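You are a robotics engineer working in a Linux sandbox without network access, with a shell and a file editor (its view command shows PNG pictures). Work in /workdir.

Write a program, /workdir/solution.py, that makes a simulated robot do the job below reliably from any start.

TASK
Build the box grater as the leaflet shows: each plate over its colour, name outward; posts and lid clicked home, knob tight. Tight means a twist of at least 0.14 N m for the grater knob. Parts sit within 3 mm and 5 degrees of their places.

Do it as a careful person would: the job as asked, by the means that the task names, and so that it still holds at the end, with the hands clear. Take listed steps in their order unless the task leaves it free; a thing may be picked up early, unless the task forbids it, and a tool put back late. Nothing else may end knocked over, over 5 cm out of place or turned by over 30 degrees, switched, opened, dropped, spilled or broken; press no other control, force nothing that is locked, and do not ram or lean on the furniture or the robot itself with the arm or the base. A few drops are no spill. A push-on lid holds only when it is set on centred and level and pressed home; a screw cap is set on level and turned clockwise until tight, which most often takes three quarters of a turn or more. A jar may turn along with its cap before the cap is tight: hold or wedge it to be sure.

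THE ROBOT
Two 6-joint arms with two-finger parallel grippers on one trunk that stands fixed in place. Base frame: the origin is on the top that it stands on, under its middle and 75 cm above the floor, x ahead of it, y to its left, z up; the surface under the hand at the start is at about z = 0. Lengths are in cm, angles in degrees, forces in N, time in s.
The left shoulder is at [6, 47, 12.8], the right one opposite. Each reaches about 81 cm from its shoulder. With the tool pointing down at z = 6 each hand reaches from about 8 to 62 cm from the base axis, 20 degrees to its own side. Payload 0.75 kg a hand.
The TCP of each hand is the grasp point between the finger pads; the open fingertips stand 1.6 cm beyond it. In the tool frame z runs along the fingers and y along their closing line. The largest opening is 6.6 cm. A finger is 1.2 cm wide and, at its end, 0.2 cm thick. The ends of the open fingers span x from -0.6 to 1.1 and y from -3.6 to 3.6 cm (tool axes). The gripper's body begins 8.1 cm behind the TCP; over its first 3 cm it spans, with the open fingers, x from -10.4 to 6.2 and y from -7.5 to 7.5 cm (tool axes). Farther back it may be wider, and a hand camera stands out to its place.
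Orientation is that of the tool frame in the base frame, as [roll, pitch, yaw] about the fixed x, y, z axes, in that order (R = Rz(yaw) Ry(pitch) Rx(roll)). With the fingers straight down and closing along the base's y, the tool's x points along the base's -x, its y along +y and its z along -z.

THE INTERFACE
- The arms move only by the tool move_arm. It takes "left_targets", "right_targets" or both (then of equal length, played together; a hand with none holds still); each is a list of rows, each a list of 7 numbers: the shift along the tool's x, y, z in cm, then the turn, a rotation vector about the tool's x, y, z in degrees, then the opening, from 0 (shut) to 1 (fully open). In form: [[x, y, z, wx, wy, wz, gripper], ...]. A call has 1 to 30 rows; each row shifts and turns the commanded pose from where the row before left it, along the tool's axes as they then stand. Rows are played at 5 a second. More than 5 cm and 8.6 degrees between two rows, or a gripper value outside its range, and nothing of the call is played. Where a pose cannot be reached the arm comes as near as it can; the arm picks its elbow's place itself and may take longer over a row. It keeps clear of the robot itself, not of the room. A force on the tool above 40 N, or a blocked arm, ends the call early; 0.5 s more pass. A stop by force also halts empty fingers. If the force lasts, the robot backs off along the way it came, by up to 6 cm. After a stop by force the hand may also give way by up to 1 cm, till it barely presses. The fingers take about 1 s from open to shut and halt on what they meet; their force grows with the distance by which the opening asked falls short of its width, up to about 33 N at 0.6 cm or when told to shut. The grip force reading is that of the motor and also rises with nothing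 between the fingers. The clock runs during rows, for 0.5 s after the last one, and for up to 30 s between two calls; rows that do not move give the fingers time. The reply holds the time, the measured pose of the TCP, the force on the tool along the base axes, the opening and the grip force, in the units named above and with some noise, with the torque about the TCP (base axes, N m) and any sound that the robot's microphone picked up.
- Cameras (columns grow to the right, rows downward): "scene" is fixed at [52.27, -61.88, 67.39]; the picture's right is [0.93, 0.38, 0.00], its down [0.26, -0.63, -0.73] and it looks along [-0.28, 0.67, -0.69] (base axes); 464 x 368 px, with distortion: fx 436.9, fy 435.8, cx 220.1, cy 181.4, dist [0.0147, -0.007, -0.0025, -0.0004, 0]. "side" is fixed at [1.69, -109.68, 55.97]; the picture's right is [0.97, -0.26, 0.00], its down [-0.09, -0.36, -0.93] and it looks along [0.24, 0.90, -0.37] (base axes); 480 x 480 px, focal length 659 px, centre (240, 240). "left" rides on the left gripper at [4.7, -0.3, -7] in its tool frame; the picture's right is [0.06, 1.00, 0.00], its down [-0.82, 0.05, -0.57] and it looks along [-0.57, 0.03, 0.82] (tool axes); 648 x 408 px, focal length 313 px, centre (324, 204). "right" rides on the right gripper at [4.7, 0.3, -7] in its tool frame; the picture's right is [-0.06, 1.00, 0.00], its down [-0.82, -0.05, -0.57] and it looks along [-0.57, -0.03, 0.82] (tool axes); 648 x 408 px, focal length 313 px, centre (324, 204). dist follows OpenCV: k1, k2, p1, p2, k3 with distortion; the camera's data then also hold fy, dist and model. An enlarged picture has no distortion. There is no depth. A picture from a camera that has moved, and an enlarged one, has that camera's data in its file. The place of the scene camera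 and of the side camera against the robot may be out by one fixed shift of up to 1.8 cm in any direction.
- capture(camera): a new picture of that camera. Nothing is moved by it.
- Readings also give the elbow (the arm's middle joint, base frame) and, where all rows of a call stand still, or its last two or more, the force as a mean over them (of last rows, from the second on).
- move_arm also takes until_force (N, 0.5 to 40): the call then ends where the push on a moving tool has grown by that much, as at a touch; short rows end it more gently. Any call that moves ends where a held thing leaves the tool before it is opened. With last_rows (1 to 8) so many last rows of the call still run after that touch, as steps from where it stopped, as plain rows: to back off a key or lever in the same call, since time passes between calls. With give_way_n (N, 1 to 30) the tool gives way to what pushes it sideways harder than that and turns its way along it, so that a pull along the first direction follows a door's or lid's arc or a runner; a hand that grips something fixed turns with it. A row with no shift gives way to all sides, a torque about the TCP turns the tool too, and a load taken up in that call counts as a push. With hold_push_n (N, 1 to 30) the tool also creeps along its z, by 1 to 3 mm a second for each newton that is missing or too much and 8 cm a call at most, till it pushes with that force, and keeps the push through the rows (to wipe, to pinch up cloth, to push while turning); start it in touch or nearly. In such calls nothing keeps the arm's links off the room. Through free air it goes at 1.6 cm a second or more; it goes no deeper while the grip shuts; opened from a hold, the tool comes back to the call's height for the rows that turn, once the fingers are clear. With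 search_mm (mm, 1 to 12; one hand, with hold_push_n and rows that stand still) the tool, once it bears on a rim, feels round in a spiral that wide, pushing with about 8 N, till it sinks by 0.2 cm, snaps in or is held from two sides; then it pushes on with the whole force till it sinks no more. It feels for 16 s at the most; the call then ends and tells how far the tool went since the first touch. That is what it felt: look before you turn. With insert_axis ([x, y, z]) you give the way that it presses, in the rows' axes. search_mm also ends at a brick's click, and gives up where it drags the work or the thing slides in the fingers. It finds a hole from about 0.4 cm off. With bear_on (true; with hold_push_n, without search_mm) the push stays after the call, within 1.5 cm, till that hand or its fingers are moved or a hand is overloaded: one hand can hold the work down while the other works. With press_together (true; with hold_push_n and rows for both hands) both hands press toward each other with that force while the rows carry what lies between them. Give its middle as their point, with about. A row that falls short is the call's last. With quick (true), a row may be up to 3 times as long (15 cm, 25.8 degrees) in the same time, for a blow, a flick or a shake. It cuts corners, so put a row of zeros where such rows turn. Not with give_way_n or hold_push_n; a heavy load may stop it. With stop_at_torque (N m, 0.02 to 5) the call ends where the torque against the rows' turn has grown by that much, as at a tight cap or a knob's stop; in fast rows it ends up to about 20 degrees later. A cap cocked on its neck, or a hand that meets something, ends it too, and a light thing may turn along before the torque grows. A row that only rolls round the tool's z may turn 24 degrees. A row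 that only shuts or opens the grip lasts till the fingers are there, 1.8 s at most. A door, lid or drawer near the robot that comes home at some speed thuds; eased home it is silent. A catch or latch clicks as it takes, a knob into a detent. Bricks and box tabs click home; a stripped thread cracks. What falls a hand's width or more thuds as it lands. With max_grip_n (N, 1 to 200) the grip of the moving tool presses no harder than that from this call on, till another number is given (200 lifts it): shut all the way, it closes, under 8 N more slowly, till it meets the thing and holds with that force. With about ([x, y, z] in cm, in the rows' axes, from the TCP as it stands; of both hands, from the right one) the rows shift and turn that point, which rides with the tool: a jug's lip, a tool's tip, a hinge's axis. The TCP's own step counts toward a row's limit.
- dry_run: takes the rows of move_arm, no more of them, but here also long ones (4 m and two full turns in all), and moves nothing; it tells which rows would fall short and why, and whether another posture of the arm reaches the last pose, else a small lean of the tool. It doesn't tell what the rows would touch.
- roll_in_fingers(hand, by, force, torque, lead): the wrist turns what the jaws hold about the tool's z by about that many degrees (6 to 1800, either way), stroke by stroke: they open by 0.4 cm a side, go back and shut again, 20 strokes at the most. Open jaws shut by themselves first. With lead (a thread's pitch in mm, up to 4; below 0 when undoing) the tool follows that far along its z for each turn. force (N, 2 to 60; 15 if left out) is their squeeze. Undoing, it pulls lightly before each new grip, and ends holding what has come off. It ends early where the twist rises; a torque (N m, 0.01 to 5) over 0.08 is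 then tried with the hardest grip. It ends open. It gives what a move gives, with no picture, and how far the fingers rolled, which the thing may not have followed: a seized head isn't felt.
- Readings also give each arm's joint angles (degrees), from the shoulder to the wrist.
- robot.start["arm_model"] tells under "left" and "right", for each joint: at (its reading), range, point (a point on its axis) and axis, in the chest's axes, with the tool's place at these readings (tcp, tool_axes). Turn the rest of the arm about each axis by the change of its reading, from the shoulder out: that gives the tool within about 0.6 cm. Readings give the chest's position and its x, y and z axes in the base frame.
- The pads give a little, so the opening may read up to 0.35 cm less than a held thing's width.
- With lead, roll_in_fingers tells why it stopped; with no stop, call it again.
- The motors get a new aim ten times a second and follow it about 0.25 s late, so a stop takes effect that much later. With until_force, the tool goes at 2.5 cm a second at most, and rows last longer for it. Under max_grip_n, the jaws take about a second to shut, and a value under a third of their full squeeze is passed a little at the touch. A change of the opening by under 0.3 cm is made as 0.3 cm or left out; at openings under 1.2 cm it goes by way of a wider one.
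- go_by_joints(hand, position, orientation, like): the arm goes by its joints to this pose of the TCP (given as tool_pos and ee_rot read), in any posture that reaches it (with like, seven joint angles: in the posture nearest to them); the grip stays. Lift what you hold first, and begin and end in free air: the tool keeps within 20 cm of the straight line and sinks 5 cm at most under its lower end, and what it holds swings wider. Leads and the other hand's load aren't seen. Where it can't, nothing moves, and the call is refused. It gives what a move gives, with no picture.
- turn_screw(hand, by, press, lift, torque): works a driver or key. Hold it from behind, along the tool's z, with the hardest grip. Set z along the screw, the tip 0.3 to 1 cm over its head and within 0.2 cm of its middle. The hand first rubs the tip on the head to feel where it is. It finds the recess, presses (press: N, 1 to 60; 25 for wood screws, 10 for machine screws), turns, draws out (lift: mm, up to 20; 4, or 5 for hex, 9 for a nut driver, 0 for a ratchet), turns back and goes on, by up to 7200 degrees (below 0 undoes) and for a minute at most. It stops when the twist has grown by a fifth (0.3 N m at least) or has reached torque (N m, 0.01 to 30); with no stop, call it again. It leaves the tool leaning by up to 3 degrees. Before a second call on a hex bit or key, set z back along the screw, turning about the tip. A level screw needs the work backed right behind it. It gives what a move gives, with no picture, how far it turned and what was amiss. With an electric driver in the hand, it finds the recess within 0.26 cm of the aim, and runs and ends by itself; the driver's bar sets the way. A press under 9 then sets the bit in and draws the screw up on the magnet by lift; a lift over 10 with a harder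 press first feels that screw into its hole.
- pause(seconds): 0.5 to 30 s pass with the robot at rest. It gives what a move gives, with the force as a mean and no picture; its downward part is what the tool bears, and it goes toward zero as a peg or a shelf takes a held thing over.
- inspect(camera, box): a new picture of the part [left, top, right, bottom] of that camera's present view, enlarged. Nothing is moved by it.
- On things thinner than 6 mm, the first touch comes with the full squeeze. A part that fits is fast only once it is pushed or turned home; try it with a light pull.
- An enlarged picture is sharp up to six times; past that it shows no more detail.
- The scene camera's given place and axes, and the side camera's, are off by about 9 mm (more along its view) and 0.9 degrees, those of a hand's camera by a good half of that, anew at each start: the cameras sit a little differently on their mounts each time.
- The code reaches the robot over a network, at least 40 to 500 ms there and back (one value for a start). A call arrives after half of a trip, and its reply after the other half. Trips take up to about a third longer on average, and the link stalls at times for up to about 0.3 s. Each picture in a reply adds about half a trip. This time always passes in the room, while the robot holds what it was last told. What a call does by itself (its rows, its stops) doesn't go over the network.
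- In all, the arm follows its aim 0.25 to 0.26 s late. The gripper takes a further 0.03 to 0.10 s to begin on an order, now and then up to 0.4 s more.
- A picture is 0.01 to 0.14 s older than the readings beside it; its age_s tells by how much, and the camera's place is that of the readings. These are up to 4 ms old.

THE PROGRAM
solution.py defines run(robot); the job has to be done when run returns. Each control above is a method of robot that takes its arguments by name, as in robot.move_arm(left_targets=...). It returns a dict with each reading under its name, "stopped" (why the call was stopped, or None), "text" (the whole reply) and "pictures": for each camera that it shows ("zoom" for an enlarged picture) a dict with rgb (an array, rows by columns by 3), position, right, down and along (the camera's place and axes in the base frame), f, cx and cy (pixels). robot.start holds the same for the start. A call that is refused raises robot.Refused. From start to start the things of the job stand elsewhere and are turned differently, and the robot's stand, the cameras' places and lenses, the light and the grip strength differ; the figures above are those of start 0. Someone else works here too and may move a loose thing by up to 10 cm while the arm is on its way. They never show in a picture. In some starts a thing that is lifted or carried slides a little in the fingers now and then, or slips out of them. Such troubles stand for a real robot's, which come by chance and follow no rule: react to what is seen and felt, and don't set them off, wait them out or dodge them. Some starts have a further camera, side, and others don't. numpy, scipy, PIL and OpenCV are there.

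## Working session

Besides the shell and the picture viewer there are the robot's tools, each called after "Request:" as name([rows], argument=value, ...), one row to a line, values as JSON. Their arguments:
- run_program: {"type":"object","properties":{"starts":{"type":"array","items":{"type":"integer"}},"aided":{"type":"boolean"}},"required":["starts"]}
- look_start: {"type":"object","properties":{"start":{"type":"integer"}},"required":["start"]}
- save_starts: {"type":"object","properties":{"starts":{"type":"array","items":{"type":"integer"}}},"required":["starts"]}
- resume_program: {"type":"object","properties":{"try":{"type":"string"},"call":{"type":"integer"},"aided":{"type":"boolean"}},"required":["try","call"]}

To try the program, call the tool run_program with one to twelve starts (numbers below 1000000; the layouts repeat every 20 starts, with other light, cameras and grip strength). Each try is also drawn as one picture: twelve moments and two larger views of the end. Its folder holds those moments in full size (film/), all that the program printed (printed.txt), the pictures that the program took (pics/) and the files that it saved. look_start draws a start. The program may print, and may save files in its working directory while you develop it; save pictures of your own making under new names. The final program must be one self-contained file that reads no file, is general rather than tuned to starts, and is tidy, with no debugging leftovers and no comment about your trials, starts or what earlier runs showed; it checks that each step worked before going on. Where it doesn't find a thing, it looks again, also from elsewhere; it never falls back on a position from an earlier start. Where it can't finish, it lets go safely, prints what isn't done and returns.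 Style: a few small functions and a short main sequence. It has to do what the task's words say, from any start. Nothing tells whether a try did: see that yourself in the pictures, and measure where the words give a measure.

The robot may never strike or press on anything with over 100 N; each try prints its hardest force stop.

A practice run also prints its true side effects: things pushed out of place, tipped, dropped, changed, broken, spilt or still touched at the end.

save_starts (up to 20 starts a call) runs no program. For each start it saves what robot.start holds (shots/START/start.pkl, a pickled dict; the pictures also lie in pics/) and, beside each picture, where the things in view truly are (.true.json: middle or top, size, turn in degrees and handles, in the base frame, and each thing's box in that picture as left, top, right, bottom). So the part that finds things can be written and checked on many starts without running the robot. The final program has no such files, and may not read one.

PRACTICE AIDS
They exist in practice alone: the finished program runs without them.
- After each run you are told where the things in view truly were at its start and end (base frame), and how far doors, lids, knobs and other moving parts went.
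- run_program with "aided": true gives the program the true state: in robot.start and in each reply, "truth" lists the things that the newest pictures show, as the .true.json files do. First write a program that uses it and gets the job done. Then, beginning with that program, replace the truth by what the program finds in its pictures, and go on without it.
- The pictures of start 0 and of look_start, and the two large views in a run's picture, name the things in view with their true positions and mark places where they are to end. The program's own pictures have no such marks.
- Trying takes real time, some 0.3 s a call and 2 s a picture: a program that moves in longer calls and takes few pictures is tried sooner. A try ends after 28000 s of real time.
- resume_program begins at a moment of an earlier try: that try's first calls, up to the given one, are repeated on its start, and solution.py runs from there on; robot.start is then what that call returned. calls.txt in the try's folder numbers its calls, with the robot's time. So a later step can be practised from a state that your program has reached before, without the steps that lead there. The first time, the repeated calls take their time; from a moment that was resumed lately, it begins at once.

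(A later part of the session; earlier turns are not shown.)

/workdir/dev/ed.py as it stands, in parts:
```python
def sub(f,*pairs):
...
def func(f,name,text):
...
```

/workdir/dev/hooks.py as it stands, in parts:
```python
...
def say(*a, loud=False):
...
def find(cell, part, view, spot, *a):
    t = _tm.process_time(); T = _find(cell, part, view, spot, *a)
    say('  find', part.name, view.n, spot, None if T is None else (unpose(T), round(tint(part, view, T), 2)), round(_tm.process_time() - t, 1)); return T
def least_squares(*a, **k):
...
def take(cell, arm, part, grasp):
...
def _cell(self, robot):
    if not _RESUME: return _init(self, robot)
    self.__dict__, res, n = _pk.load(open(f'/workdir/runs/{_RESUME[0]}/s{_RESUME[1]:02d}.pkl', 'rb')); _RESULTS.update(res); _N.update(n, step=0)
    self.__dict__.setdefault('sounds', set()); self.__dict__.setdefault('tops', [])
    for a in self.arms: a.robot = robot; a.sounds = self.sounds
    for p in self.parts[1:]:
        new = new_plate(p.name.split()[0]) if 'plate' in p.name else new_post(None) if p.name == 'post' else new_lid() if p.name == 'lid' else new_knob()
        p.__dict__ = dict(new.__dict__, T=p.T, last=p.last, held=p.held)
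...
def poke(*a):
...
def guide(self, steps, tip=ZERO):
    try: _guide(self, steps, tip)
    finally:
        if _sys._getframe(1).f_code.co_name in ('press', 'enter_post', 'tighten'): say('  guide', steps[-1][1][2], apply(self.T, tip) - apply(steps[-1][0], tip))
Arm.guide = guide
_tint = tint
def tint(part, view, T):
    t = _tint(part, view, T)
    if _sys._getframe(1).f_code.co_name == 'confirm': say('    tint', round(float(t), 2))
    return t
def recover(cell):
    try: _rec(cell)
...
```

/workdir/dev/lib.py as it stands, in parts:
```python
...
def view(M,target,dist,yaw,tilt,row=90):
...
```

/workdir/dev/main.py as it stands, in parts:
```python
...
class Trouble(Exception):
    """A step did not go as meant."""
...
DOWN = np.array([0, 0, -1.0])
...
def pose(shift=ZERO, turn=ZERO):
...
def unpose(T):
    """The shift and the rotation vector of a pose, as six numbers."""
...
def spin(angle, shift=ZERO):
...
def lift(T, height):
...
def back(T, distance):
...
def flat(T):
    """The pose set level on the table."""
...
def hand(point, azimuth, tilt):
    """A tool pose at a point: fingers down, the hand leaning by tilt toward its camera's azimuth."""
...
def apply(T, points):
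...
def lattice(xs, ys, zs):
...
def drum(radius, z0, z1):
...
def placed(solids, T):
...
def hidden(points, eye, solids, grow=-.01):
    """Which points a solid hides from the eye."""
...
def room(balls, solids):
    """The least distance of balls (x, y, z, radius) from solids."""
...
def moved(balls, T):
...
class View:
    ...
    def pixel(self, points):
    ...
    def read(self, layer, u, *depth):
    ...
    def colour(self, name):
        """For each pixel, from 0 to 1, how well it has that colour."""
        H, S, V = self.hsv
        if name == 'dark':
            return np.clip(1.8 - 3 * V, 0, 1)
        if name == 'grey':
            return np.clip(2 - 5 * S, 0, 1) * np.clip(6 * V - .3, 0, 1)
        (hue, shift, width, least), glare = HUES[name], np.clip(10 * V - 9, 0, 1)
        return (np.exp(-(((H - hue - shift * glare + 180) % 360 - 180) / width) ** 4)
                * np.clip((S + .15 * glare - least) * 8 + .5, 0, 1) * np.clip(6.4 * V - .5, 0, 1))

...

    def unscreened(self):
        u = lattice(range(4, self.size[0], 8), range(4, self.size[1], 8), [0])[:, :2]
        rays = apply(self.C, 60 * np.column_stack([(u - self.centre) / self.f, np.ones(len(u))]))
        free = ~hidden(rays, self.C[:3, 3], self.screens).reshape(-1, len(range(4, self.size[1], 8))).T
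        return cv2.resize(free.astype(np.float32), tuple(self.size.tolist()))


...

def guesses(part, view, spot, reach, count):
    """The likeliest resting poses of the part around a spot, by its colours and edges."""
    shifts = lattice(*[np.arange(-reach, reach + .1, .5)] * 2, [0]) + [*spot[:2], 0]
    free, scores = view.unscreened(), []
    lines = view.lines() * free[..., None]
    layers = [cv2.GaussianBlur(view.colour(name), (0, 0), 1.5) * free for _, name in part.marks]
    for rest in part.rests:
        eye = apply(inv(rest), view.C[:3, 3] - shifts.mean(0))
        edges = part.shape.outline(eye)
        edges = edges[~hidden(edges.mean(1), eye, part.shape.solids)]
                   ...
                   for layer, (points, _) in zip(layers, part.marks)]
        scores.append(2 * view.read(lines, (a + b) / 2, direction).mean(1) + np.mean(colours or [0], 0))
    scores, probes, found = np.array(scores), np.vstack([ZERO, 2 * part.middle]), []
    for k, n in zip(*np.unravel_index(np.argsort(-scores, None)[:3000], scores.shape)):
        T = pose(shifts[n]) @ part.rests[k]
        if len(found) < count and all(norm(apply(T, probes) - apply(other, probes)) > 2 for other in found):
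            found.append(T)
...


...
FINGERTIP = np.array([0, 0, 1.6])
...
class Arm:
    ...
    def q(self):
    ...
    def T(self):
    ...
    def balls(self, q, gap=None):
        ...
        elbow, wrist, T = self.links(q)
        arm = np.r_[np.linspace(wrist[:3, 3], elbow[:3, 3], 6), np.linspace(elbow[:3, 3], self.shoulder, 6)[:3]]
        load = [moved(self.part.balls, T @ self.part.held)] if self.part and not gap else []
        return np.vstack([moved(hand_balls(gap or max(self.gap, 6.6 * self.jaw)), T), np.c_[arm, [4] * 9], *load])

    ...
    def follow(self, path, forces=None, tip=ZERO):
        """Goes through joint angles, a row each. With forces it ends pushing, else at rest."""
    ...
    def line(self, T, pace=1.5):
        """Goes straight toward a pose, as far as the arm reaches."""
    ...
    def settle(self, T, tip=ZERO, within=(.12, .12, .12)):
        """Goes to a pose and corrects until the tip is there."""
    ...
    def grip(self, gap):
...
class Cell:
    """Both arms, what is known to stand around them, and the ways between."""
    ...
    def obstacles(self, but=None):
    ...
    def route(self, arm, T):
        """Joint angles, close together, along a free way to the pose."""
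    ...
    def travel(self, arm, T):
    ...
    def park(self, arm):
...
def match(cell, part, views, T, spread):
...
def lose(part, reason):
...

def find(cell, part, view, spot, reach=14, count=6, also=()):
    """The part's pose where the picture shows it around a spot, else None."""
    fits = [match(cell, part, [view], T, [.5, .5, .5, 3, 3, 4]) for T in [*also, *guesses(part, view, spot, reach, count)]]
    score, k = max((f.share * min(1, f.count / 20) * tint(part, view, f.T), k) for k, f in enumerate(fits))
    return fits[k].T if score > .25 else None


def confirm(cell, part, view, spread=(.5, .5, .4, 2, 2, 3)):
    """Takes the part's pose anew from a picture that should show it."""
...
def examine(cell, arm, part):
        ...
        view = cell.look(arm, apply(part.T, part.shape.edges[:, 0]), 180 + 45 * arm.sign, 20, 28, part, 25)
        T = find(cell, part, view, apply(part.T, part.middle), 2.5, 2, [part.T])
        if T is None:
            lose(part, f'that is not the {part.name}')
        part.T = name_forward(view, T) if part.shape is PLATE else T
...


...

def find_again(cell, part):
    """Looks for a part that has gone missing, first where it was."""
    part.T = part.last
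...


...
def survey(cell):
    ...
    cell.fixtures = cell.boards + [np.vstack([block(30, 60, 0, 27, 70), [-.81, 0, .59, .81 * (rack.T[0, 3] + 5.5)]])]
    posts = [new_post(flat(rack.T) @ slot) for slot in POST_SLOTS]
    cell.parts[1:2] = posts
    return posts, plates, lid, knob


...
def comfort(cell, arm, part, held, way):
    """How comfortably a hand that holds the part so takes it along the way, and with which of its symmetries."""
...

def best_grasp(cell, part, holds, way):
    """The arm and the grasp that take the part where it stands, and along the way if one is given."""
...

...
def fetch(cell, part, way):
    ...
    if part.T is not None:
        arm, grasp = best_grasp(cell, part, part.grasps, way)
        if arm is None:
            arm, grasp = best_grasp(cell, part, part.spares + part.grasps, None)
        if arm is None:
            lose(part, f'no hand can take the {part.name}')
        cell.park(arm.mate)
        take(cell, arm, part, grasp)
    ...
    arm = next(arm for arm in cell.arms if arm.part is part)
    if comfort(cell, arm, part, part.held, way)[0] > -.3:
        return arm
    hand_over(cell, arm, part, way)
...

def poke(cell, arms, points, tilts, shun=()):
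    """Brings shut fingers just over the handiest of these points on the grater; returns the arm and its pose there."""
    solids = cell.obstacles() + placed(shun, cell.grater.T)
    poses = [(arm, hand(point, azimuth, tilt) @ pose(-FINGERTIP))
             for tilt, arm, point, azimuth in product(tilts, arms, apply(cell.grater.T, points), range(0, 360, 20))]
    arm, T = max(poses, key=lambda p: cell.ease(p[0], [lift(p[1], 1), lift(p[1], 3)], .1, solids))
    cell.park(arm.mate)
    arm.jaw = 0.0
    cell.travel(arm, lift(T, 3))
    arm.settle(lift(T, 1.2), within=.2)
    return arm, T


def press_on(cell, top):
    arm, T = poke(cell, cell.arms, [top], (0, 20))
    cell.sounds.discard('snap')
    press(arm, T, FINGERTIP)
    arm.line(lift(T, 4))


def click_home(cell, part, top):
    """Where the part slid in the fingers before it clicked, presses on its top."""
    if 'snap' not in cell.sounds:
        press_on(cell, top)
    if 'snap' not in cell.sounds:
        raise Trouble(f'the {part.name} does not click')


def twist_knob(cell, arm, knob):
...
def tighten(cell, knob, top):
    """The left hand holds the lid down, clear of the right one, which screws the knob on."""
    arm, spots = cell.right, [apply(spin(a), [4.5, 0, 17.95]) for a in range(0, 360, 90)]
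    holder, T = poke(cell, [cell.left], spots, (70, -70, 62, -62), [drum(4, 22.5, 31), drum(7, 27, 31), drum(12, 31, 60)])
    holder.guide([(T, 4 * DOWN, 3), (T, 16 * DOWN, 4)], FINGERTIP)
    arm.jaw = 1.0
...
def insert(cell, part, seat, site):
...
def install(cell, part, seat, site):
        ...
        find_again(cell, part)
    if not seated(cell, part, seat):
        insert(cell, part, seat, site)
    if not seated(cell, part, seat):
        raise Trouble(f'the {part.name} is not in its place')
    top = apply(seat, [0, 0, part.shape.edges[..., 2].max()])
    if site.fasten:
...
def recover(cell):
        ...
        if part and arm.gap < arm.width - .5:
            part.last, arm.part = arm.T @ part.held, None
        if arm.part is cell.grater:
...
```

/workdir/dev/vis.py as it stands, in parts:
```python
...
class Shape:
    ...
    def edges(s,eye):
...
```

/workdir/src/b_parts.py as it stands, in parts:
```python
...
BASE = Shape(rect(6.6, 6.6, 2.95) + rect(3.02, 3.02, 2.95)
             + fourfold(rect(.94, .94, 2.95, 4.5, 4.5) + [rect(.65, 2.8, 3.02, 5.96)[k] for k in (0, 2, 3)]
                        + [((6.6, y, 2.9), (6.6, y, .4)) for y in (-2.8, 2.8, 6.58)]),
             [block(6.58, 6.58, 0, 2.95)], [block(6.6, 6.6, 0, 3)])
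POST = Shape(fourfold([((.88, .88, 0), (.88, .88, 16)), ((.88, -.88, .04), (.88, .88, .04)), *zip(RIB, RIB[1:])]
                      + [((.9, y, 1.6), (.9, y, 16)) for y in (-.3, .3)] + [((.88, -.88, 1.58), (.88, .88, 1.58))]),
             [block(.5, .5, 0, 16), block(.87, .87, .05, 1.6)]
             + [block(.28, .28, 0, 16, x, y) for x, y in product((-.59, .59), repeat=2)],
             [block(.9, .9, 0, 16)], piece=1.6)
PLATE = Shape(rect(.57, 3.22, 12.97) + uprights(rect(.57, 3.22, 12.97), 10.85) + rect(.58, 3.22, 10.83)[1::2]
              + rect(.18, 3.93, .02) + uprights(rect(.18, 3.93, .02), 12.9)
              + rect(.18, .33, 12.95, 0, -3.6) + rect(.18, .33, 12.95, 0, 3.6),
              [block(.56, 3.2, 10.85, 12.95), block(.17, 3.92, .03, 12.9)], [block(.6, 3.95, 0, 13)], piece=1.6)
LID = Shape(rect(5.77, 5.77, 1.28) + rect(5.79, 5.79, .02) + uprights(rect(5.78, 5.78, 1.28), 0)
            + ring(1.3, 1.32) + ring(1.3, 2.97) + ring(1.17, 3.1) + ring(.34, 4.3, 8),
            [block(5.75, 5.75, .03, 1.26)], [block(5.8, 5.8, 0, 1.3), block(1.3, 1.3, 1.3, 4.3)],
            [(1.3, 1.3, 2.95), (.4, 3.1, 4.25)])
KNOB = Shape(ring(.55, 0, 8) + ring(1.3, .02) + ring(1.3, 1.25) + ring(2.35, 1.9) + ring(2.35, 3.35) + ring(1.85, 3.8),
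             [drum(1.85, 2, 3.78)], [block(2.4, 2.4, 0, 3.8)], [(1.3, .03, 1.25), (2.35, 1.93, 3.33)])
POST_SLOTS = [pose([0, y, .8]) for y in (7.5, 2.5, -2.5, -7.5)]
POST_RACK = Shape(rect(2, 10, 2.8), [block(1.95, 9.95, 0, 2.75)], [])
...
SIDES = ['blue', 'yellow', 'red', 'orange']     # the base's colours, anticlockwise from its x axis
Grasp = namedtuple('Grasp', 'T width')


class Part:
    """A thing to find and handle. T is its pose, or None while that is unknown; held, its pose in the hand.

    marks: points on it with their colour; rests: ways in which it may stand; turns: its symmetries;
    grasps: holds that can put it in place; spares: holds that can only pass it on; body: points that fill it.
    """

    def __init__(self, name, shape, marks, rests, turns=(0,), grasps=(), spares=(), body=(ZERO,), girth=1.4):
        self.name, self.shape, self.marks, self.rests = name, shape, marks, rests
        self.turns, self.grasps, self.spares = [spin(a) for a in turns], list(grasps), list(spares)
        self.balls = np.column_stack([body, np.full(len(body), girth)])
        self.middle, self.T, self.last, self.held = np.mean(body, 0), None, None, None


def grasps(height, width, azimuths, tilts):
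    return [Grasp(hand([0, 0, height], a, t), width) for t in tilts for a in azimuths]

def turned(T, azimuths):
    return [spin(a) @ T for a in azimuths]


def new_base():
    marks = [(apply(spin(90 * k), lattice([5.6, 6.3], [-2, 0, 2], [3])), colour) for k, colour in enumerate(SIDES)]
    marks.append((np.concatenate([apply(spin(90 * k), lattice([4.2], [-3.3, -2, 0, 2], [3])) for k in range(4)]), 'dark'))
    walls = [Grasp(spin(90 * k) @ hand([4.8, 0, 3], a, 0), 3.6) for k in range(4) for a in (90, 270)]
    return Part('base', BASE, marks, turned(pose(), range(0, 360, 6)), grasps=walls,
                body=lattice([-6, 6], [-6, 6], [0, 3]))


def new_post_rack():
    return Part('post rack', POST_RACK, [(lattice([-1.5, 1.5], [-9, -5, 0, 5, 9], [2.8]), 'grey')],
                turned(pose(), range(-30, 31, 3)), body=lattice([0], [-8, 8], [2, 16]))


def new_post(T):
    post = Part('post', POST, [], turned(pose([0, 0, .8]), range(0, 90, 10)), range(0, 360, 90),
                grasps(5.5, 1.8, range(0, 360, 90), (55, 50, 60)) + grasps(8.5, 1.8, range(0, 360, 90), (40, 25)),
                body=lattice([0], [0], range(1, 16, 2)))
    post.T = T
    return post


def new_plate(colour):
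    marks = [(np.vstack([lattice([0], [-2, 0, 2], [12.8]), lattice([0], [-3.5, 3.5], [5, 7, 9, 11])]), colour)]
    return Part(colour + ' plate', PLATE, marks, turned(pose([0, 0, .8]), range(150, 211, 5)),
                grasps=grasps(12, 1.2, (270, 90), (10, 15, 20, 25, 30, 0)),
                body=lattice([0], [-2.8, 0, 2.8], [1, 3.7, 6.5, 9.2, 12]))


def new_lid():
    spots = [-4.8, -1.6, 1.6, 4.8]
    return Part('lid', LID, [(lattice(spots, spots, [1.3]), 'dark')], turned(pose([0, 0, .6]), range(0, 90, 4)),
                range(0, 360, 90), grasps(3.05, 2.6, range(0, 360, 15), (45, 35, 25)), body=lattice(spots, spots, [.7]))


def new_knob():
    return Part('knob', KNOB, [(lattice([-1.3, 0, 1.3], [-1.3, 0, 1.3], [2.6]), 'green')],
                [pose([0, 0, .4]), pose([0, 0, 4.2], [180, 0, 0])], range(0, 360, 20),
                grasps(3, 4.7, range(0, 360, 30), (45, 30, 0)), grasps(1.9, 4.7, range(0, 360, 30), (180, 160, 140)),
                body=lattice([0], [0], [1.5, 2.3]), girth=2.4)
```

```bash
cd /workdir; cat > dev/e1.py <<'E'
from ed import *
sub('d','''        arm = np.r_[np.linspace(wrist[:3, 3], elbow[:3, 3], 6), np.linspace(elbow[:3, 3], self.shoulder, 6)[:3]]
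''','''        crook = apply(elbow @ pose(turn=[0, -q[2], 0]), [-5.95, 0, 0])
        arm = np.r_[np.linspace(wrist[:3, 3], elbow[:3, 3], 6), np.linspace(crook, self.shoulder, 6)[:3]]
''')
func('b','Part','''
class Part:
    """A thing to find and handle. T is its pose, or None while that is unknown; held, its pose in the hand.

    marks: points on it with their colour; body: points that fill it; turns: its symmetries;
    rests: ways in which it may stand; falls: ways in which it may lie after a fall;
    grasps: holds that can put it in place; spares: holds that can only pass it on.
    """

    def __init__(self, name, shape, marks, body, rests, falls=(), turns=(0,), grasps=(), spares=(), girth=1.4):
        self.name, self.shape, self.marks, self.turns = name, shape, marks, [spin(a) for a in turns]
        self.rests, self.falls, self.grasps, self.spares = rests, list(falls), list(grasps), list(spares)
        self.balls = np.column_stack([body, np.full(len(body), girth)])
        self.middle, self.T, self.last, self.held = np.mean(body, 0), None, None, None
''')
func('b','grasps','''
def grasps(height, width, azimuths, tilts, short=0, y=0):
    return [Grasp(back(hand([0, y, height], a, t), short), width) for t in tilts for a in azimuths]
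''')
func('b','turned','''
def turned(T, azimuths):
    return [spin(a) @ T for a in azimuths]


def lying(middle, height, tilts, step):
    """Poses of a part that has tipped over, with that point of its axis at this height."""
    return [T for t in tilts for T in turned(pose([0, 0, height], [0, t, 0]) @ pose([0, 0, -middle]), range(0, 360, step))]
''')
s=open('/workdir/src/b_parts.py').read()
s=s[:s.index('def new_base')]+'''def new_base():
    marks = [(apply(spin(a), lattice([5.6, 6.3], [-2, 0, 2], [3])), colour) for a, colour in zip(SQUARE, SIDES)]
    marks.append((np.concatenate([apply(spin(a), lattice([4.2], [-3.3, -2, 0, 2], [3])) for a in SQUARE]), 'dark'))
    return Part('base', BASE, marks, lattice([-6, 6], [-6, 6], [0, 3]), turned(pose(), range(0, 360, 6)),
                grasps=[Grasp(spin(a) @ hand([4.8, 0, 3], b, 0), 3.6) for a in SQUARE for b in (90, 270)])


def new_post_rack():
    return Part('post rack', POST_RACK, [(lattice([-1.5, 1.5], [-9, -5, 0, 5, 9], [2.8]), 'grey')],
                lattice([0], [-8, 8], [2, 16]), turned(pose(), range(-30, 31, 3)))


def new_post():
    return Part('post', POST, [], lattice([0], [0], range(1, 16, 2)), turned(pose([0, 0, .8]), range(0, 90, 10)),
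                lying(8, 1.5, [90], 4), SQUARE,
                grasps(5.5, 1.8, SQUARE, (55, 50, 60)) + grasps(8.5, 1.8, SQUARE, (40, 25))
                + grasps(5.5, 1.8, SQUARE, (60, 70), .9) + grasps(8.5, 1.8, SQUARE, (60, 70), .9),
                [g for z in (13, 10, 2) for g in grasps(z, 1.8, SQUARE, (90, 70, 110), .8)])


def new_plate(colour):
    marks = [(np.vstack([lattice([0], [-2, 0, 2], [12.8]), lattice([0], [-3.5, 3.5], [5, 7, 9, 11])]), colour)]
    pinches = [Grasp(hand([0, y, 11.9], a, 90) @ spin(b, [0, 0, -1.5]), 2.1)
               for y in (-2.2, 2.2) for a in (0, 180) for b in (90, 270)]
    return Part(colour + ' plate', PLATE, marks, lattice([0], [-2.8, 0, 2.8], [1, 3.7, 6.5, 9.2, 12]),
                turned(pose([0, 0, .8]), range(150, 211, 5)), lying(6.5, 1, [90], 5),
                grasps=grasps(12, 1.2, (270, 90), (10, 15, 20, 25, 30, 0)), spares=pinches)


def new_lid():
    spots = [-4.8, -1.6, 1.6, 4.8]
    return Part('lid', LID, [(lattice(spots, spots, [1.3]), 'dark')], lattice(spots, spots, [.7]),
                turned(pose([0, 0, .6]), range(0, 90, 4)), lying(0, 2, [15], 12), SQUARE,
                grasps(3.05, 2.6, range(0, 360, 15), (45, 35, 25)))


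def new_knob():
    return Part('knob', KNOB, [(lattice([-1.3, 0, 1.3], [-1.3, 0, 1.3], [2.6]), 'green')], lattice([0], [0], [1.5, 2.3]),
                [pose([0, 0, .4]), pose([0, 0, 4.2], [180, 0, 0])], lying(2.6, 2.7, [90, 55], 20), range(0, 360, 20),
                grasps(3, 4.7, range(0, 360, 30), (45, 30, 0)),
                grasps(1.9, 4.7, range(0, 360, 30), (180, 160, 140)) + grasps(2.6, 4.7, range(0, 360, 30), [90]), 2.4)


'''
s=s.replace("Grasp = namedtuple","SQUARE = (0, 90, 180, 270)\nGrasp = namedtuple")
open('/workdir/src/b_parts.py','w').write(s)
sub('e','''    posts = [new_post(flat(rack.T) @ slot) for slot in POST_SLOTS]
''','''    posts = [new_post() for _ in POST_SLOTS]
    for post, slot in zip(posts, POST_SLOTS):
        post.T = flat(rack.T) @ slot
''')
sub('c','''def guesses(part, view, spot, reach, count):
    """The likeliest resting poses of the part around a spot, by its colours and edges."""
''','''def guesses(part, view, spot, reach, count, others):
    """The likeliest resting poses of the part around a spot, by its colours and edges."""
    rests = part.rests if part.last is None else part.rests + part.falls
''','free, scores = view.unscreened(), []','free, scores = view.unscreened(others), []','for rest in part.rests:','for rest in rests:','pose(shifts[n]) @ part.rests[k]','pose(shifts[n]) @ rests[k]',
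'def unscreened(self):','def unscreened(self, others):','hidden(rays, self.C[:3, 3], self.screens)','hidden(rays, self.C[:3, 3], self.screens + others)')
func('e','find','''
def find(cell, part, view, spot, reach=14, count=6, also=()):
    """The part's pose where the picture shows it around a spot, else None."""
    alike = [s for p in cell.parts if p.name == part.name and p is not part and p.T is not None for s in placed(p.shape.bulk, p.T)]
    fits = [match(cell, part, [view], T, [.5, .5, .5, 3, 3, 4]) for T in [*also, *guesses(part, view, spot, reach, count, alike)]]
    score, k = max((f.share * min(1, f.count / 20) * tint(part, view, f.T), k) for k, f in enumerate(fits))
    return fits[k].T if score > .25 else None
''')
sub('f','''    if comfort(cell, arm, part, part.held, way)[0] > -.3:
''','''    if abs(arm.width - part.grasps[0].width) < .5 and comfort(cell, arm, part, part.held, way)[0] > -.3:
''')
func('f','seated','''
def seated(part, T):
    """Whether the part is at that pose, or seems to have sunk below it."""
    off = apply(part.T, part.middle) - apply(T, part.middle)
    return norm(off[:2]) < 1.5 and off[2] < 1.5 and part.T[2, 2] > .98
''')
sub('f','''    if not seated(cell, part, seat):
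        insert(cell, part, seat, site)
    if not seated(cell, part, seat):
        raise Trouble(f'the {part.name} is not in its place')
''','''    if part.T is None or not seated(part, cell.grater.T @ seat):
        insert(cell, part, seat, site)
    if not seated(part, cell.grater.T @ seat):
        raise Trouble(f'the {part.name} is not in its place')
''','''        find_again(cell, part)
    if part.T is None or''','''        home = cell.grater.T @ seat
        part.last = home if norm(part.last[:2, 3] - home[:2, 3]) < 1.5 else part.last
        find_again(cell, part)
    if part.T is None or''')
E
cd dev; python3 e1.py; sed -i 's/new_post(None)/new_post()/' hooks.py off.py
cat > drop.py <<'E'
_fetch, _left = fetch, {}
def fetch(cell, part, way):
    arm = _fetch(cell, part, way); rng = np.random.default_rng(int(_tm.time() * 1000) % 2 ** 31)
    if _left.setdefault(id(part), _DROPS) > 0:
        _left[id(part)] -= 1
        turn = comfort(cell, arm, part, part.held, way)[1]; cell.park(arm.mate)
        path = cell.route(arm, way[-1] @ turn @ inv(part.held)); n = int(rng.uniform(0, .8) * len(path))
        arm.follow(path[:n + 1][::2] + [path[n]])
        say('DROP', part.name, unpose(arm.T @ part.held), loud=True); arm.grip(arm.gap + 1.5); arm.grip(0)
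        raise Trouble('dropped on purpose')
    return arm
_DROPS = 1
E
cat stop.py; cd ..; python3 dev/build.py hooks drop 050_start30:4 tries=6
```

```text
_att2 = attempt
_LAST = [None]
def attempt(cell, step, *args):
    if _RESUME and _N['step'] >= _RESUME[1]: raise SystemExit_()
    return _att2(cell, step, *args)
class SystemExit_(Trouble): pass
050_start30 ['[51 110s] STEP 4 install post\n']
1423 lines
```

```bash
cd /workdir; python3 dev/build.py hooks drop stop 050_start30:4 tries=4
```

```text
050_start30 ['[51 110s] STEP 4 install post\n']
1429 lines
```

Request:
resume_program(try="050_start30", call=51)

```text
start 30: the program ran to its end; ended at 175 s after 26 calls; force stops 0; side effects: none; picture: runs/051_start30/film.png
truly, at the start (base frame, cm): grater base middle [26.0, -12.0, 1.5], turned -90.0 degrees; coarse grating plate middle [32.5, -30.5, 7.3], turned -87.0 degrees; medium grating plate middle [20.5, -31.1, 7.3], turned -87.0 degrees; fine grating plate middle [38.5, -30.2, 7.3], turned -87.0 degrees; zest grating plate middle [26.5, -30.8, 7.3], turned -87.0 degrees; grooved post middle [36.6, 17.5, 8.8], turned -86.0 degrees; grooved post middle [36.9, 12.5, 8.8], turned -86.0 degrees; grooved post middle [37.2, 7.5, 8.8], turned -86.0 degrees; grooved post middle [37.5, 2.5, 8.8], turned -86.0 degrees; grater lid middle [16.8, 21.2, 2.7], turned -33.0 degrees; grater knob middle [28.6, 16.9, 2.7], turned 44.0 degrees; grater frame board middle [28.6, 9.5, 1.4], turned -86.0 degrees; grater leaflet middle [56.2, -10.6, 13.3], turned -92.0 degrees; grater plate board middle [30.0, -34.6, 1.4], turned -87.0 degrees; checked towel middle [59.1, 35.4, 1.9], its own corners [[55.2, 45.6, 0.1], [49.8, 36.1, 0.1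], [66.9, 30.1, 1.0], [67.2, 33.5, 0.1]], 22% lying open
truly, at the end (base frame, cm): grater base middle [26.0, -12.0, 1.5], turned -90.0 degrees; coarse grating plate middle [32.5, -30.5, 7.3], turned -87.0 degrees; medium grating plate middle [20.5, -31.1, 7.3], turned -87.0 degrees; fine grating plate middle [38.5, -30.2, 7.3], turned -87.0 degrees; zest grating plate middle [26.5, -30.8, 7.3], turned -87.0 degrees; grooved post middle [34.0, 7.9, 1.7], turned -13.0 degrees; grooved post middle [36.9, 12.5, 8.8], turned -86.0 degrees; grooved post middle [37.2, 7.5, 8.8], turned -86.0 degrees; grooved post middle [37.5, 2.5, 8.8], turned -86.0 degrees; grater lid middle [16.8, 21.2, 2.7], turned -33.0 degrees; grater knob middle [28.5, 17.0, 2.7], turned 44.0 degrees; grater plate board middle [30.0, -34.6, 1.4], turned -87.0 degrees; grater frame board middle [28.6, 9.5, 1.4], turned -86.0 degrees; grater leaflet middle [56.2, -10.6, 13.3], turned -92.0 degrees; checked towel middle [59.1, 35.4, 1.9], its own corners [[55.2, 45.6, 0.1], [49.8, 36.1, 0.1], [66.9, 30.1, 1.0], [67.2, 33.5, 0.1]], 22% lying open
[59 131s] DROP post [33.35 -0.48 21.52  3.2  -5.89 -0.62]
[61 133s] TROUBLE install post Trouble('dropped on purpose')
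[71 159s] TROUBLE install post Trouble('no hand can take the post')
[74 167s] TROUBLE install post Trouble('no hand can take the post')
[76 170s] TROUBLE install post Trouble('no hand can take the post')
Stopped, as no hand can take the post. Not done: post, post, post, post, lid, knob, blue plate, yellow plate, red plate, orange plate
[77 175s] END real 53 cpu 8
```

```bash
cd /workdir; dev/lg 051_start30 59 80 170; python3 dev/off.py 2 051_start30:24r 25r 26 27
```

```text
[59 131s] DROP post [33.35 -0.48 21.52 3.2 -5.89 -0.62]
[60 132s] ! ['heard: thud']
[61 133s] TROUBLE install post Trouble('dropped on purpose')
[66 144s] find post 25 [32.47 -0.91 29.42] (array([34.43, 0.18, 1.11, 1.33, -0.11, 52.95]), np.float64(0.5)) 0.5
[66 144s] fit confirm post [25] [ 0.11 -0.01 0.19 0.09 0.08 0.34] 0.63 27 at [34.5 0.26 1.3 ]
[69 152s] find post 26 [34.43 0.18 0. ] (array([ 34.53, -0.42, 1.65, -73.93, 66.53, 70.59]), np.float64(0.5)) 3.3
[71 159s] find post 27 [33.94 7.55 1.51] (array([ 34.76, -0.69, 1.52, -73.24, 68.31, 71.47]), np.float64(0.5)) 0.6
[71 159s] fit confirm post [27] [-0. 0. 0. -0. 0. 0.01] 0.99 72 at [34.76 -0.69 1.52]
[71 159s] TROUBLE install post Trouble('no hand can take the post')
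[74 167s] find post 28 [34.21 7.29 1.33] (array([ 34.73, -0.3 , 1.18, -74.05, 67.42, 70. ]), np.float64(0.5)) 0.6
[74 167s] fit confirm post [28] [ 0.01 -0.02 0. 0.12 0.22 -0.4 ] 0.96 50 at [34.75 -0.3 1.17]
[74 167s] TROUBLE install post Trouble('no hand can take the post')
[76 170s] find post 29 [34.24 7.68 0.91] (array([ 34.72, -0.26, 1.19, -72.63, 65.51, 73.96]), np.float64(0.5)) 0.5
[76 170s] fit confirm post [29] [ 0.02 -0.02 0.01 -0.06 -0.09 -0.01] 1.0 66 at [34.74 -0.25 1.16]
[76 170s] TROUBLE install post Trouble('no hand can take the post')
[77 175s] END real 53 cpu 8
```

View /workdir/dev/m1.png

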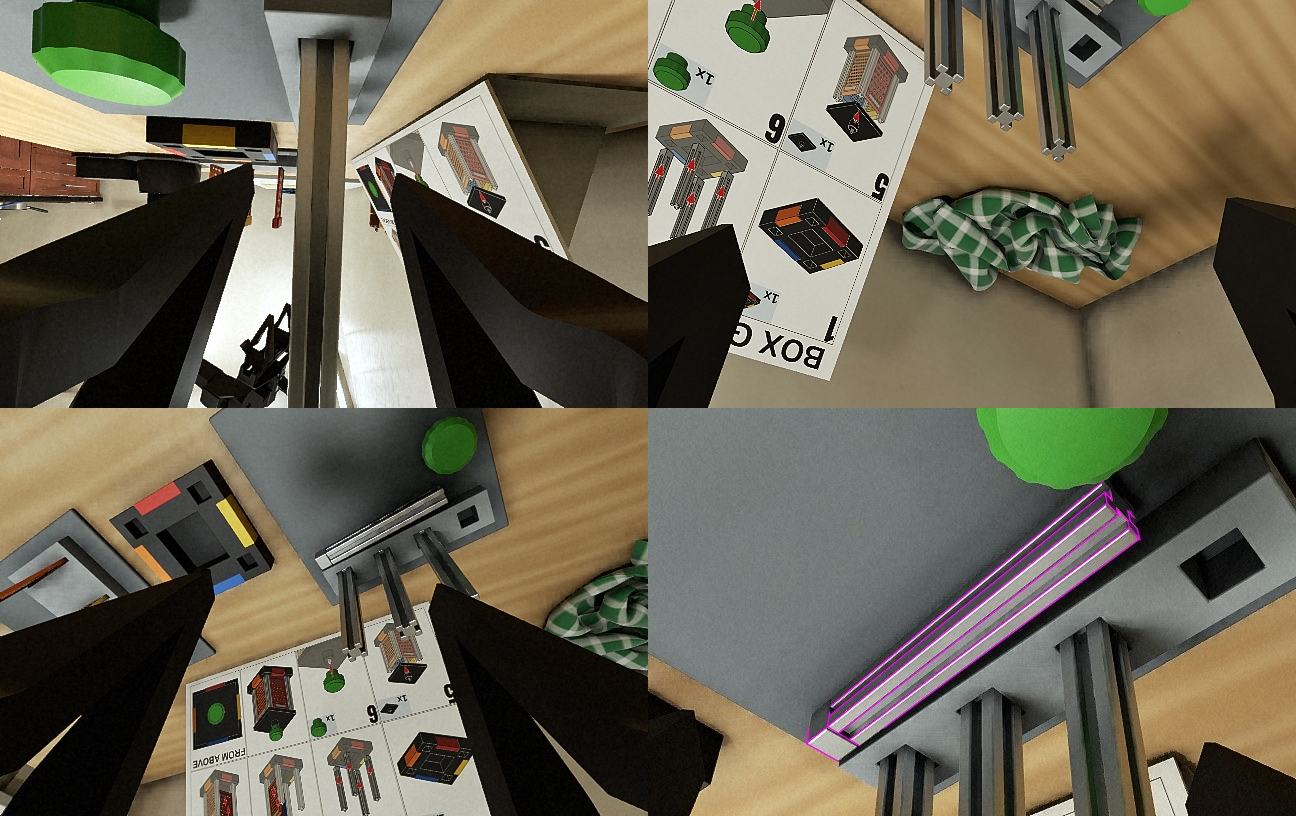

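```bash
cd /workdir; cat > dev/e2.py <<'E'
from ed import *
sub('c','''        if name == 'dark':
''','''        if name == 'any':
            return np.full_like(V, .5)
        if name == 'dark':
''')
func('c','unscreened','''
    def unscreened(self, others):
        """For each pixel, whether it shows none of the hands and none of the other solids."""
        u = lattice(range(4, self.size[0], 8), range(4, self.size[1], 8), [0])[:, :2]
        rays = apply(self.C, 80 * np.column_stack([(u - self.centre) / self.f, np.ones(len(u))]))
        free = ~hidden(rays, self.C[:3, 3], self.screens + others).reshape(-1, len(range(4, self.size[1], 8))).T
        return cv2.resize(free.astype(np.float32), tuple(self.size.tolist()))
''')
func('c','tint','''
def tint(part, view, free, T):
    """How well the free pixels have the part's colours where the pose puts them."""
    return np.mean([view.read(view.colour(name) * free, view.pixel(apply(T, points))).mean() for points, name in part.marks])
''')
sub('c','def guesses(part, view, spot, reach, count, others):','def guesses(part, view, free, spot, reach, count):',
'''    free, scores = view.unscreened(others), []
    lines = view.lines() * free[..., None]
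''','''    lines, scores = view.lines() * free[..., None], []
''','np.mean(colours or [0], 0)','np.mean(colours, 0)')
func('e','find','''
def find(cell, part, view, spot, reach=14, count=6, also=()):
    """The part's pose where the picture shows it around a spot, else None."""
    twins = [p for p in cell.parts if p.name == part.name and p is not part and p.T is not None]
    free = view.unscreened([s for p in twins for s in placed(p.shape.bulk, p.T)])
    starts = [*also, *guesses(part, view, free, spot, reach, count)]
    fits = [match(cell, part, [view], T, [.5, .5, .5, 3, 3, 4]) for T in starts]
    score, k = max((f.share * min(1, f.count / 20) * tint(part, view, free, f.T), k) for k, f in enumerate(fits))
    return fits[k].T if score > .25 else None
''')
sub('b','''    return Part('post', POST, [], lattice([0], [0], range(1, 16, 2)), turned(''','''    body = lattice([0], [0], range(1, 16, 2))
    return Part('post', POST, [(body, 'any')], body, turned(''')
sub('f','part.last, arm.part = arm.T @ part.held, None','part.last, arm.part = flat(arm.T @ part.held), None')
func('f','best_grasp','''
def best_grasp(cell, part, at, holds, way=None):
    """The ease, the arm and the grasp that take the part at a pose, and along the way if one is given."""
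    solids, choices = cell.obstacles(part), [(0, None, None)]
    for arm, (rank, grasp) in product(cell.arms, enumerate(holds)):
        T = at @ grasp.T
        ease = cell.ease(arm, [T, back(T, 5), lift(T, 3)], min(6.6, grasp.width + 2), solids)
        if ease > 0 and way:
            ease = min(ease, comfort(cell, arm, part, inv(grasp.T), way)[0])
        choices.append((ease * (1 - .3 * rank / len(holds)), arm, grasp))
    return max(choices, key=lambda choice: choice[0])
''')
func('f','poke','')
sub('f','''def fetch(cell, part, way):''','''def poke(cell, arms, points, tilts, shun=()):
    """Brings shut fingers just over the handiest of these points; returns the arm and its pose on that point."""
    solids = cell.obstacles() + list(shun)
    poses = [(arm, hand(point, azimuth, tilt) @ pose(-FINGERTIP))
             for tilt, arm, point, azimuth in product(tilts, arms, points, range(0, 360, 20))]
    arm, T = max(poses, key=lambda p: cell.ease(p[0], [lift(p[1], 1), lift(p[1], 3)], .1, solids))
    cell.park(arm.mate)
    arm.jaw = 0.0
    cell.travel(arm, lift(T, 3))
    arm.settle(lift(T, 1.2), within=.2)
    return arm, T


def drag_clear(cell, part):
    """Drags a part that the fingers cannot get round toward more room, with their tips on its top."""
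    solids, balls = cell.obstacles(part), moved(part.balls, part.T)
    shifts = [apply(spin(a), [far, 0, 0]) for far in (3, 6) for a in range(0, 360, 30)]
    shifts = [s for s in shifts if all(room(moved(balls, pose(f * s)), solids) > room(balls, solids) - .5 for f in (.3, .6, 1))]
    if shifts:
        shift = max(shifts, key=lambda s: best_grasp(cell, part, pose(s) @ part.T, part.grasps + part.spares)[0])
        top = apply(part.T, part.middle) + [0, 0, part.balls[0, 3] - .3]
        arm, T = poke(cell, cell.arms, [top], (0, 20, 40, -20, -40))
        arm.guide([(lift(T, -.7), 4 * DOWN, 5), (pose(shift) @ lift(T, -.7), 4 * DOWN, 12)], FINGERTIP)
        arm.line(lift(arm.T, 4))
    lose(part, f'no hand can take the {part.name}')


def fetch(cell, part, way):''','''        arm, grasp = best_grasp(cell, part, part.grasps, way)
''','''        _, arm, grasp = best_grasp(cell, part, part.T, part.grasps, way)
''','''            arm, grasp = best_grasp(cell, part, part.spares + part.grasps, None)
        if arm is None:
            lose(part, f'no hand can take the {part.name}')
''','''            _, arm, grasp = best_grasp(cell, part, part.T, part.spares + part.grasps)
        if arm is None:
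            drag_clear(cell, part)
''','poke(cell, cell.arms, [top], (0, 20))','poke(cell, cell.arms, apply(cell.grater.T, [top]), (0, 20))',
'''    arm, spots = cell.right, [apply(spin(a), [4.5, 0, 17.95]) for a in range(0, 360, 90)]
    holder, T = poke(cell, [cell.left], spots, (70, -70, 62, -62), [drum(4, 22.5, 31), drum(7, 27, 31), drum(12, 31, 60)])
''','''    arm, spots = cell.right, [apply(cell.grater.T @ spin(a), [4.5, 0, 17.95]) for a in SQUARE]
    sweep = placed([drum(4, 22.5, 31), drum(7, 27, 31), drum(12, 31, 60)], cell.grater.T)
    holder, T = poke(cell, [cell.left], spots, (70, -70, 62, -62), sweep)
''')
sub('/workdir/dev/hooks.py','''(unpose(T), round(tint(part, view, T), 2))''','unpose(T)','''_tint = tint
def tint(part, view, T):
    t = _tint(part, view, T)
    if _sys._getframe(1).f_code.co_name == 'confirm': say('    tint', round(float(t), 2))
    return t
''','',"('press', 'enter_post', 'tighten')","('press', 'enter_post', 'tighten', 'drag_clear')")
E
cd dev; python3 e2.py; cd ..; python3 dev/build.py hooks stop 050_start30:4 tries=4
cat > dev/dropped.py <<'E'
_i2 = Cell.__init__
def _c2(self, robot):
    _i2(self, robot)
    part = self.parts[1]; part.last, part.T = pose([33.3, -.5, 0]), None
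    for a in self.arms: a.take(robot.start); a.aim = None
    self.left.jaw = 0
Cell.__init__ = _c2
E
python3 dev/build.py hooks stop dropped 050_start30:4 tries=4
```

```text
050_start30 ['[51 110s] STEP 4 install post\n']
1432 lines
050_start30 ['[51 110s] STEP 4 install post\n']
1439 lines
```

Request:
resume_program(try="051_start30", call=61)

```text
start 30: the program ran to its end; ended at 268 s after 46 calls; force stops 0; side effects: none; picture: runs/052_start30/film.png
truly, at the start (base frame, cm): grater base middle [26.0, -12.0, 1.5], turned -90.0 degrees; coarse grating plate middle [32.5, -30.5, 7.3], turned -87.0 degrees; medium grating plate middle [20.5, -31.1, 7.3], turned -87.0 degrees; fine grating plate middle [38.5, -30.2, 7.3], turned -87.0 degrees; zest grating plate middle [26.5, -30.8, 7.3], turned -87.0 degrees; grooved post middle [36.6, 17.5, 8.8], turned -86.0 degrees; grooved post middle [36.9, 12.5, 8.8], turned -86.0 degrees; grooved post middle [37.2, 7.5, 8.8], turned -86.0 degrees; grooved post middle [37.5, 2.5, 8.8], turned -86.0 degrees; grater lid middle [16.8, 21.2, 2.7], turned -33.0 degrees; grater knob middle [28.6, 16.9, 2.7], turned 44.0 degrees; grater frame board middle [28.6, 9.5, 1.4], turned -86.0 degrees; grater leaflet middle [56.2, -10.6, 13.3], turned -92.0 degrees; grater plate board middle [30.0, -34.6, 1.4], turned -87.0 degrees; checked towel middle [59.1, 35.4, 1.9], its own corners [[55.2, 45.6, 0.1], [49.8, 36.1, 0.1], [66.9, 30.1, 1.0], [67.2, 33.5, 0.1]], 22% lying open
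truly, at the end (base frame, cm): grater base middle [26.0, -12.0, 1.5], turned -90.0 degrees; coarse grating plate middle [32.5, -30.5, 7.3], turned -87.0 degrees; medium grating plate middle [20.5, -31.1, 7.3], turned -87.0 degrees; fine grating plate middle [38.5, -30.2, 7.3], turned -87.0 degrees; zest grating plate middle [26.5, -30.8, 7.3], turned -87.0 degrees; grooved post middle [31.7, 5.1, 1.7], turned -175.0 degrees; grooved post middle [36.9, 12.4, 8.8], turned -87.0 degrees; grooved post middle [37.2, 7.5, 8.8], turned -87.0 degrees; grooved post middle [37.5, 2.5, 8.8], turned -87.0 degrees; grater lid middle [16.8, 21.2, 2.7], turned -33.0 degrees; grater knob middle [28.5, 17.0, 2.7], turned 44.0 degrees; grater plate board middle [30.0, -34.6, 1.4], turned -87.0 degrees; grater frame board middle [28.6, 9.4, 1.4], turned -87.0 degrees; grater leaflet middle [56.2, -10.6, 13.3], turned -92.0 degrees; checked towel middle [59.1, 35.4, 1.9], its own corners [[55.2, 45.6, 0.1], [49.8, 36.1, 0.1], [66.9, 30.1, 1.0], [67.2, 33.5, 0.1]], 22% lying open
[62 162s] TROUBLE install post Trouble('no hand can take the post')
[76 199s] TROUBLE install post Trouble('no hand can take the post')
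[84 222s] TROUBLE install post Trouble('no hand can take the post')
[95 260s] TROUBLE install post Trouble('no hand can take the post')
Stopped, as no hand can take the post. Not done: post, post, post, post, lid, knob, blue plate, yellow plate, red plate, orange plate
[97 268s] END real 110 cpu 7
```

```bash
cd /workdir; dev/lg 052_start30 50 100 150 | grep -v "fit conf"
```

```text
[51 110s] STEP 4 install post
[56 142s] find post 24 [33.3 -0.5 8. ] [ 34.07 -5.57 3.59 -71.05 79.52 71.28] 0.6
[60 156s] poke right [33.15 1.7 5.05] z [ 0.49 0.41 -0.77] x [0.59 0.49 0.64] [ 66.75 25.76 95.69 -39.86 27.22 -122.45]
[61 160s] guide -4.0 [-0.1 -0.26 -0.7 ]
[62 162s] TROUBLE install post Trouble('no hand can take the post')
[70 179s] find post 25 [33.93 2.36 2.72] [ 33.26 13.22 1.6 66.12 75.89 -62.45] 0.6
[74 192s] poke left [33.27 5.67 3.48] z [ 0.6 -0.22 -0.77] x [-0.72 0.26 -0.64] [ 67.61 21.25 107.13 -54.83 35.52 89.16]
[75 197s] guide -4.0 [ 0.71 0.42 -0.16]
[76 199s] TROUBLE install post Trouble('no hand can take the post')
[80 206s] find post 26 [34.23 5.32 1.16] [ 32.89 -0.88 1.5 -73.29 69.2 71.28] 0.5
[82 215s] poke left [31.84 7.09 3.81] z [ 0.34 0. -0.94] x [0.94 0. 0.34] [ 64.53 24.16 93.4 -21.74 55.84 -104. ]
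[83 220s] guide -4.0 [2.35 0.94 0.9 ]
[84 222s] TROUBLE install post Trouble('no hand can take the post')
[90 239s] find post 27 [32.39 7.09 1.2 ] [ 32.35 -2.82 1.04 -71.86 65.72 74.93] 0.6
[93 253s] poke left [31.04 4.96 3.87] z [ 0.32 0.12 -0.94] x [0.88 0.32 0.34] [ 67.22 30.9 81.97 -21.64 68.17 -84.3 ]
[94 258s] guide -4.0 [0.35 0.04 0.83]
[95 260s] TROUBLE install post Trouble('no hand can take the post')
[97 268s] END real 110 cpu 7
```

```bash
cd /workdir; python3 dev/off.py 4 052_start30:24 25 26 27; dev/lg 052_start30 50 100 150 | grep "fit conf"
```

```text
[56 142s] fit confirm post [24] [-0.09 0.03 -0.02 -0.12 0.02 0.04] 0.66 80 at [34.04 -5.59 3.68]
[70 179s] fit confirm post [25] [-0.13 -0.09 -0.02 -0.22 0.32 0.13] 0.79 66 at [33.17 13.22 1.73]
[80 206s] fit confirm post [26] [ 0. -0. -0.01 0.08 0.15 -0.01] 0.98 60 at [32.89 -0.89 1.5 ]
[90 239s] fit confirm post [27] [ 0.03 -0.02 0. -0.07 -0.11 0.01] 1.0 66 at [32.37 -2.81 1. ]
```

View /workdir/dev/m1.png

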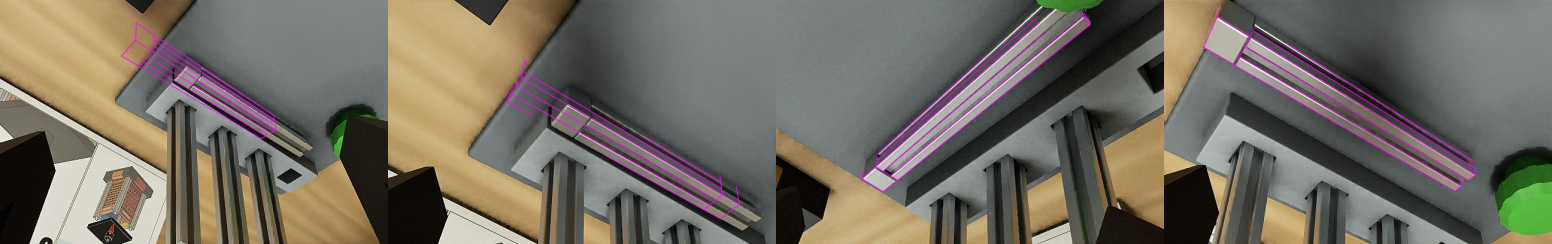

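```bash
cd /workdir; cat > dev/e3.py <<'E'
from ed import *
sub('e','''        T = find(cell, part, view, apply(part.T, part.middle), 2.5, 2, [part.T])
        if T is None:
''','''        T = find(cell, part, view, apply(part.T, part.middle), 2.5, 4, [part.T])
        if T is None or norm(apply(T, part.middle) - apply(part.T, part.middle)) > 3.5:
''')
sub('f','cell.obstacles(part), [(0, None, None)]','cell.obstacles(part), []','''        _, arm, grasp = best_grasp(cell, part, part.T, part.grasps, way)
        if arm is None:
            _, arm, grasp = best_grasp(cell, part, part.T, part.spares + part.grasps)
        if arm is None:
''','''        ease, arm, grasp = best_grasp(cell, part, part.T, part.grasps, way)
        if ease <= 0:
            ease, arm, grasp = best_grasp(cell, part, part.T, part.spares + part.grasps)
        if ease <= 0:
''','for far in (3, 6) for a','for far in (3, 6, 9) for a','''        arm.guide([(lift(T, -.7), 4 * DOWN, 5), (pose(shift) @ lift(T, -.7), 4 * DOWN, 12)], FINGERTIP)
''','''        pull = 4 * DOWN + 3 * shift / norm(shift)
        arm.guide([(lift(T, -.7), 4 * DOWN, 5), (lift(T, -.7), pull, 2), (pose(shift) @ lift(T, -.7), pull, 15)], FINGERTIP)
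        part.T = pose(shift) @ part.T
''','''        shift = max(shifts, key=lambda s: best_grasp(cell, part, pose(s) @ part.T, part.grasps + part.spares)[0])
''','''        shift = max(shifts, key=lambda s: best_grasp(cell, part, pose(s) @ part.T, part.grasps + part.spares)[0] - norm(s) / 20)
''')
E
cd dev; python3 e3.py; cd ..; python3 dev/build.py hooks stop dropped 050_start30:4 tries=5
```

```text
050_start30 ['[51 110s] STEP 4 install post\n']
1441 lines
```

Request:
resume_program(try="051_start30", call=61)

```text
start 30: the program ran to its end; ended at 386 s after 92 calls; force stops 0; side effects: none; picture: runs/053_start30/film.png
truly, at the start (base frame, cm): grater base middle [26.0, -12.0, 1.5], turned -90.0 degrees; coarse grating plate middle [32.5, -30.5, 7.3], turned -87.0 degrees; medium grating plate middle [20.5, -31.1, 7.3], turned -87.0 degrees; fine grating plate middle [38.5, -30.2, 7.3], turned -87.0 degrees; zest grating plate middle [26.5, -30.8, 7.3], turned -87.0 degrees; grooved post middle [36.6, 17.5, 8.8], turned -86.0 degrees; grooved post middle [36.9, 12.5, 8.8], turned -86.0 degrees; grooved post middle [37.2, 7.5, 8.8], turned -86.0 degrees; grooved post middle [37.5, 2.5, 8.8], turned -86.0 degrees; grater lid middle [16.8, 21.2, 2.7], turned -33.0 degrees; grater knob middle [28.6, 16.9, 2.7], turned 44.0 degrees; grater frame board middle [28.6, 9.5, 1.4], turned -86.0 degrees; grater leaflet middle [56.2, -10.6, 13.3], turned -92.0 degrees; grater plate board middle [30.0, -34.6, 1.4], turned -87.0 degrees; checked towel middle [59.1, 35.4, 1.9], its own corners [[55.2, 45.6, 0.1], [49.8, 36.1, 0.1], [66.9, 30.1, 1.0], [67.2, 33.5, 0.1]], 22% lying open
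truly, at the end (base frame, cm): grater base middle [25.9, -12.4, 1.5], turned -92.0 degrees; coarse grating plate middle [32.5, -30.5, 7.3], turned -87.0 degrees; medium grating plate middle [20.5, -31.1, 7.3], turned -87.0 degrees; fine grating plate middle [38.5, -30.2, 7.3], turned -87.0 degrees; zest grating plate middle [26.5, -30.8, 7.3], turned -87.0 degrees; grooved post middle [21.2, -16.7, 9.4], turned 87.0 degrees; grooved post middle [36.9, 12.4, 8.8], turned -87.0 degrees; grooved post middle [37.2, 7.4, 8.8], turned -87.0 degrees; grooved post middle [37.5, 2.4, 8.8], turned -87.0 degrees; grater lid middle [16.8, 21.2, 2.7], turned -33.0 degrees; grater knob middle [28.5, 16.9, 2.7], turned 44.0 degrees; grater plate board middle [30.0, -34.6, 1.4], turned -87.0 degrees; grater frame board middle [28.6, 9.4, 1.4], turned -87.0 degrees; grater leaflet middle [56.2, -10.6, 13.3], turned -92.0 degrees; checked towel middle [59.1, 35.4, 1.9], its own corners [[55.2, 45.6, 0.1], [49.8, 36.1, 0.1], [66.9, 30.1, 1.0], [67.2, 33.5, 0.1]], 22% lying open
[65 174s] TROUBLE install post Trouble('no hand can take the post')
[79 217s] TROUBLE install post Trouble('no hand can take the post')
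[90 253s] TROUBLE install post Trouble('no hand can take the post')
[102 292s] TROUBLE install post Trouble('no hand can take the post')
Stopped, as . Not done: post, post, post, lid, knob, blue plate, yellow plate, red plate, orange plate
[143 386s] END real 224 cpu 19
```

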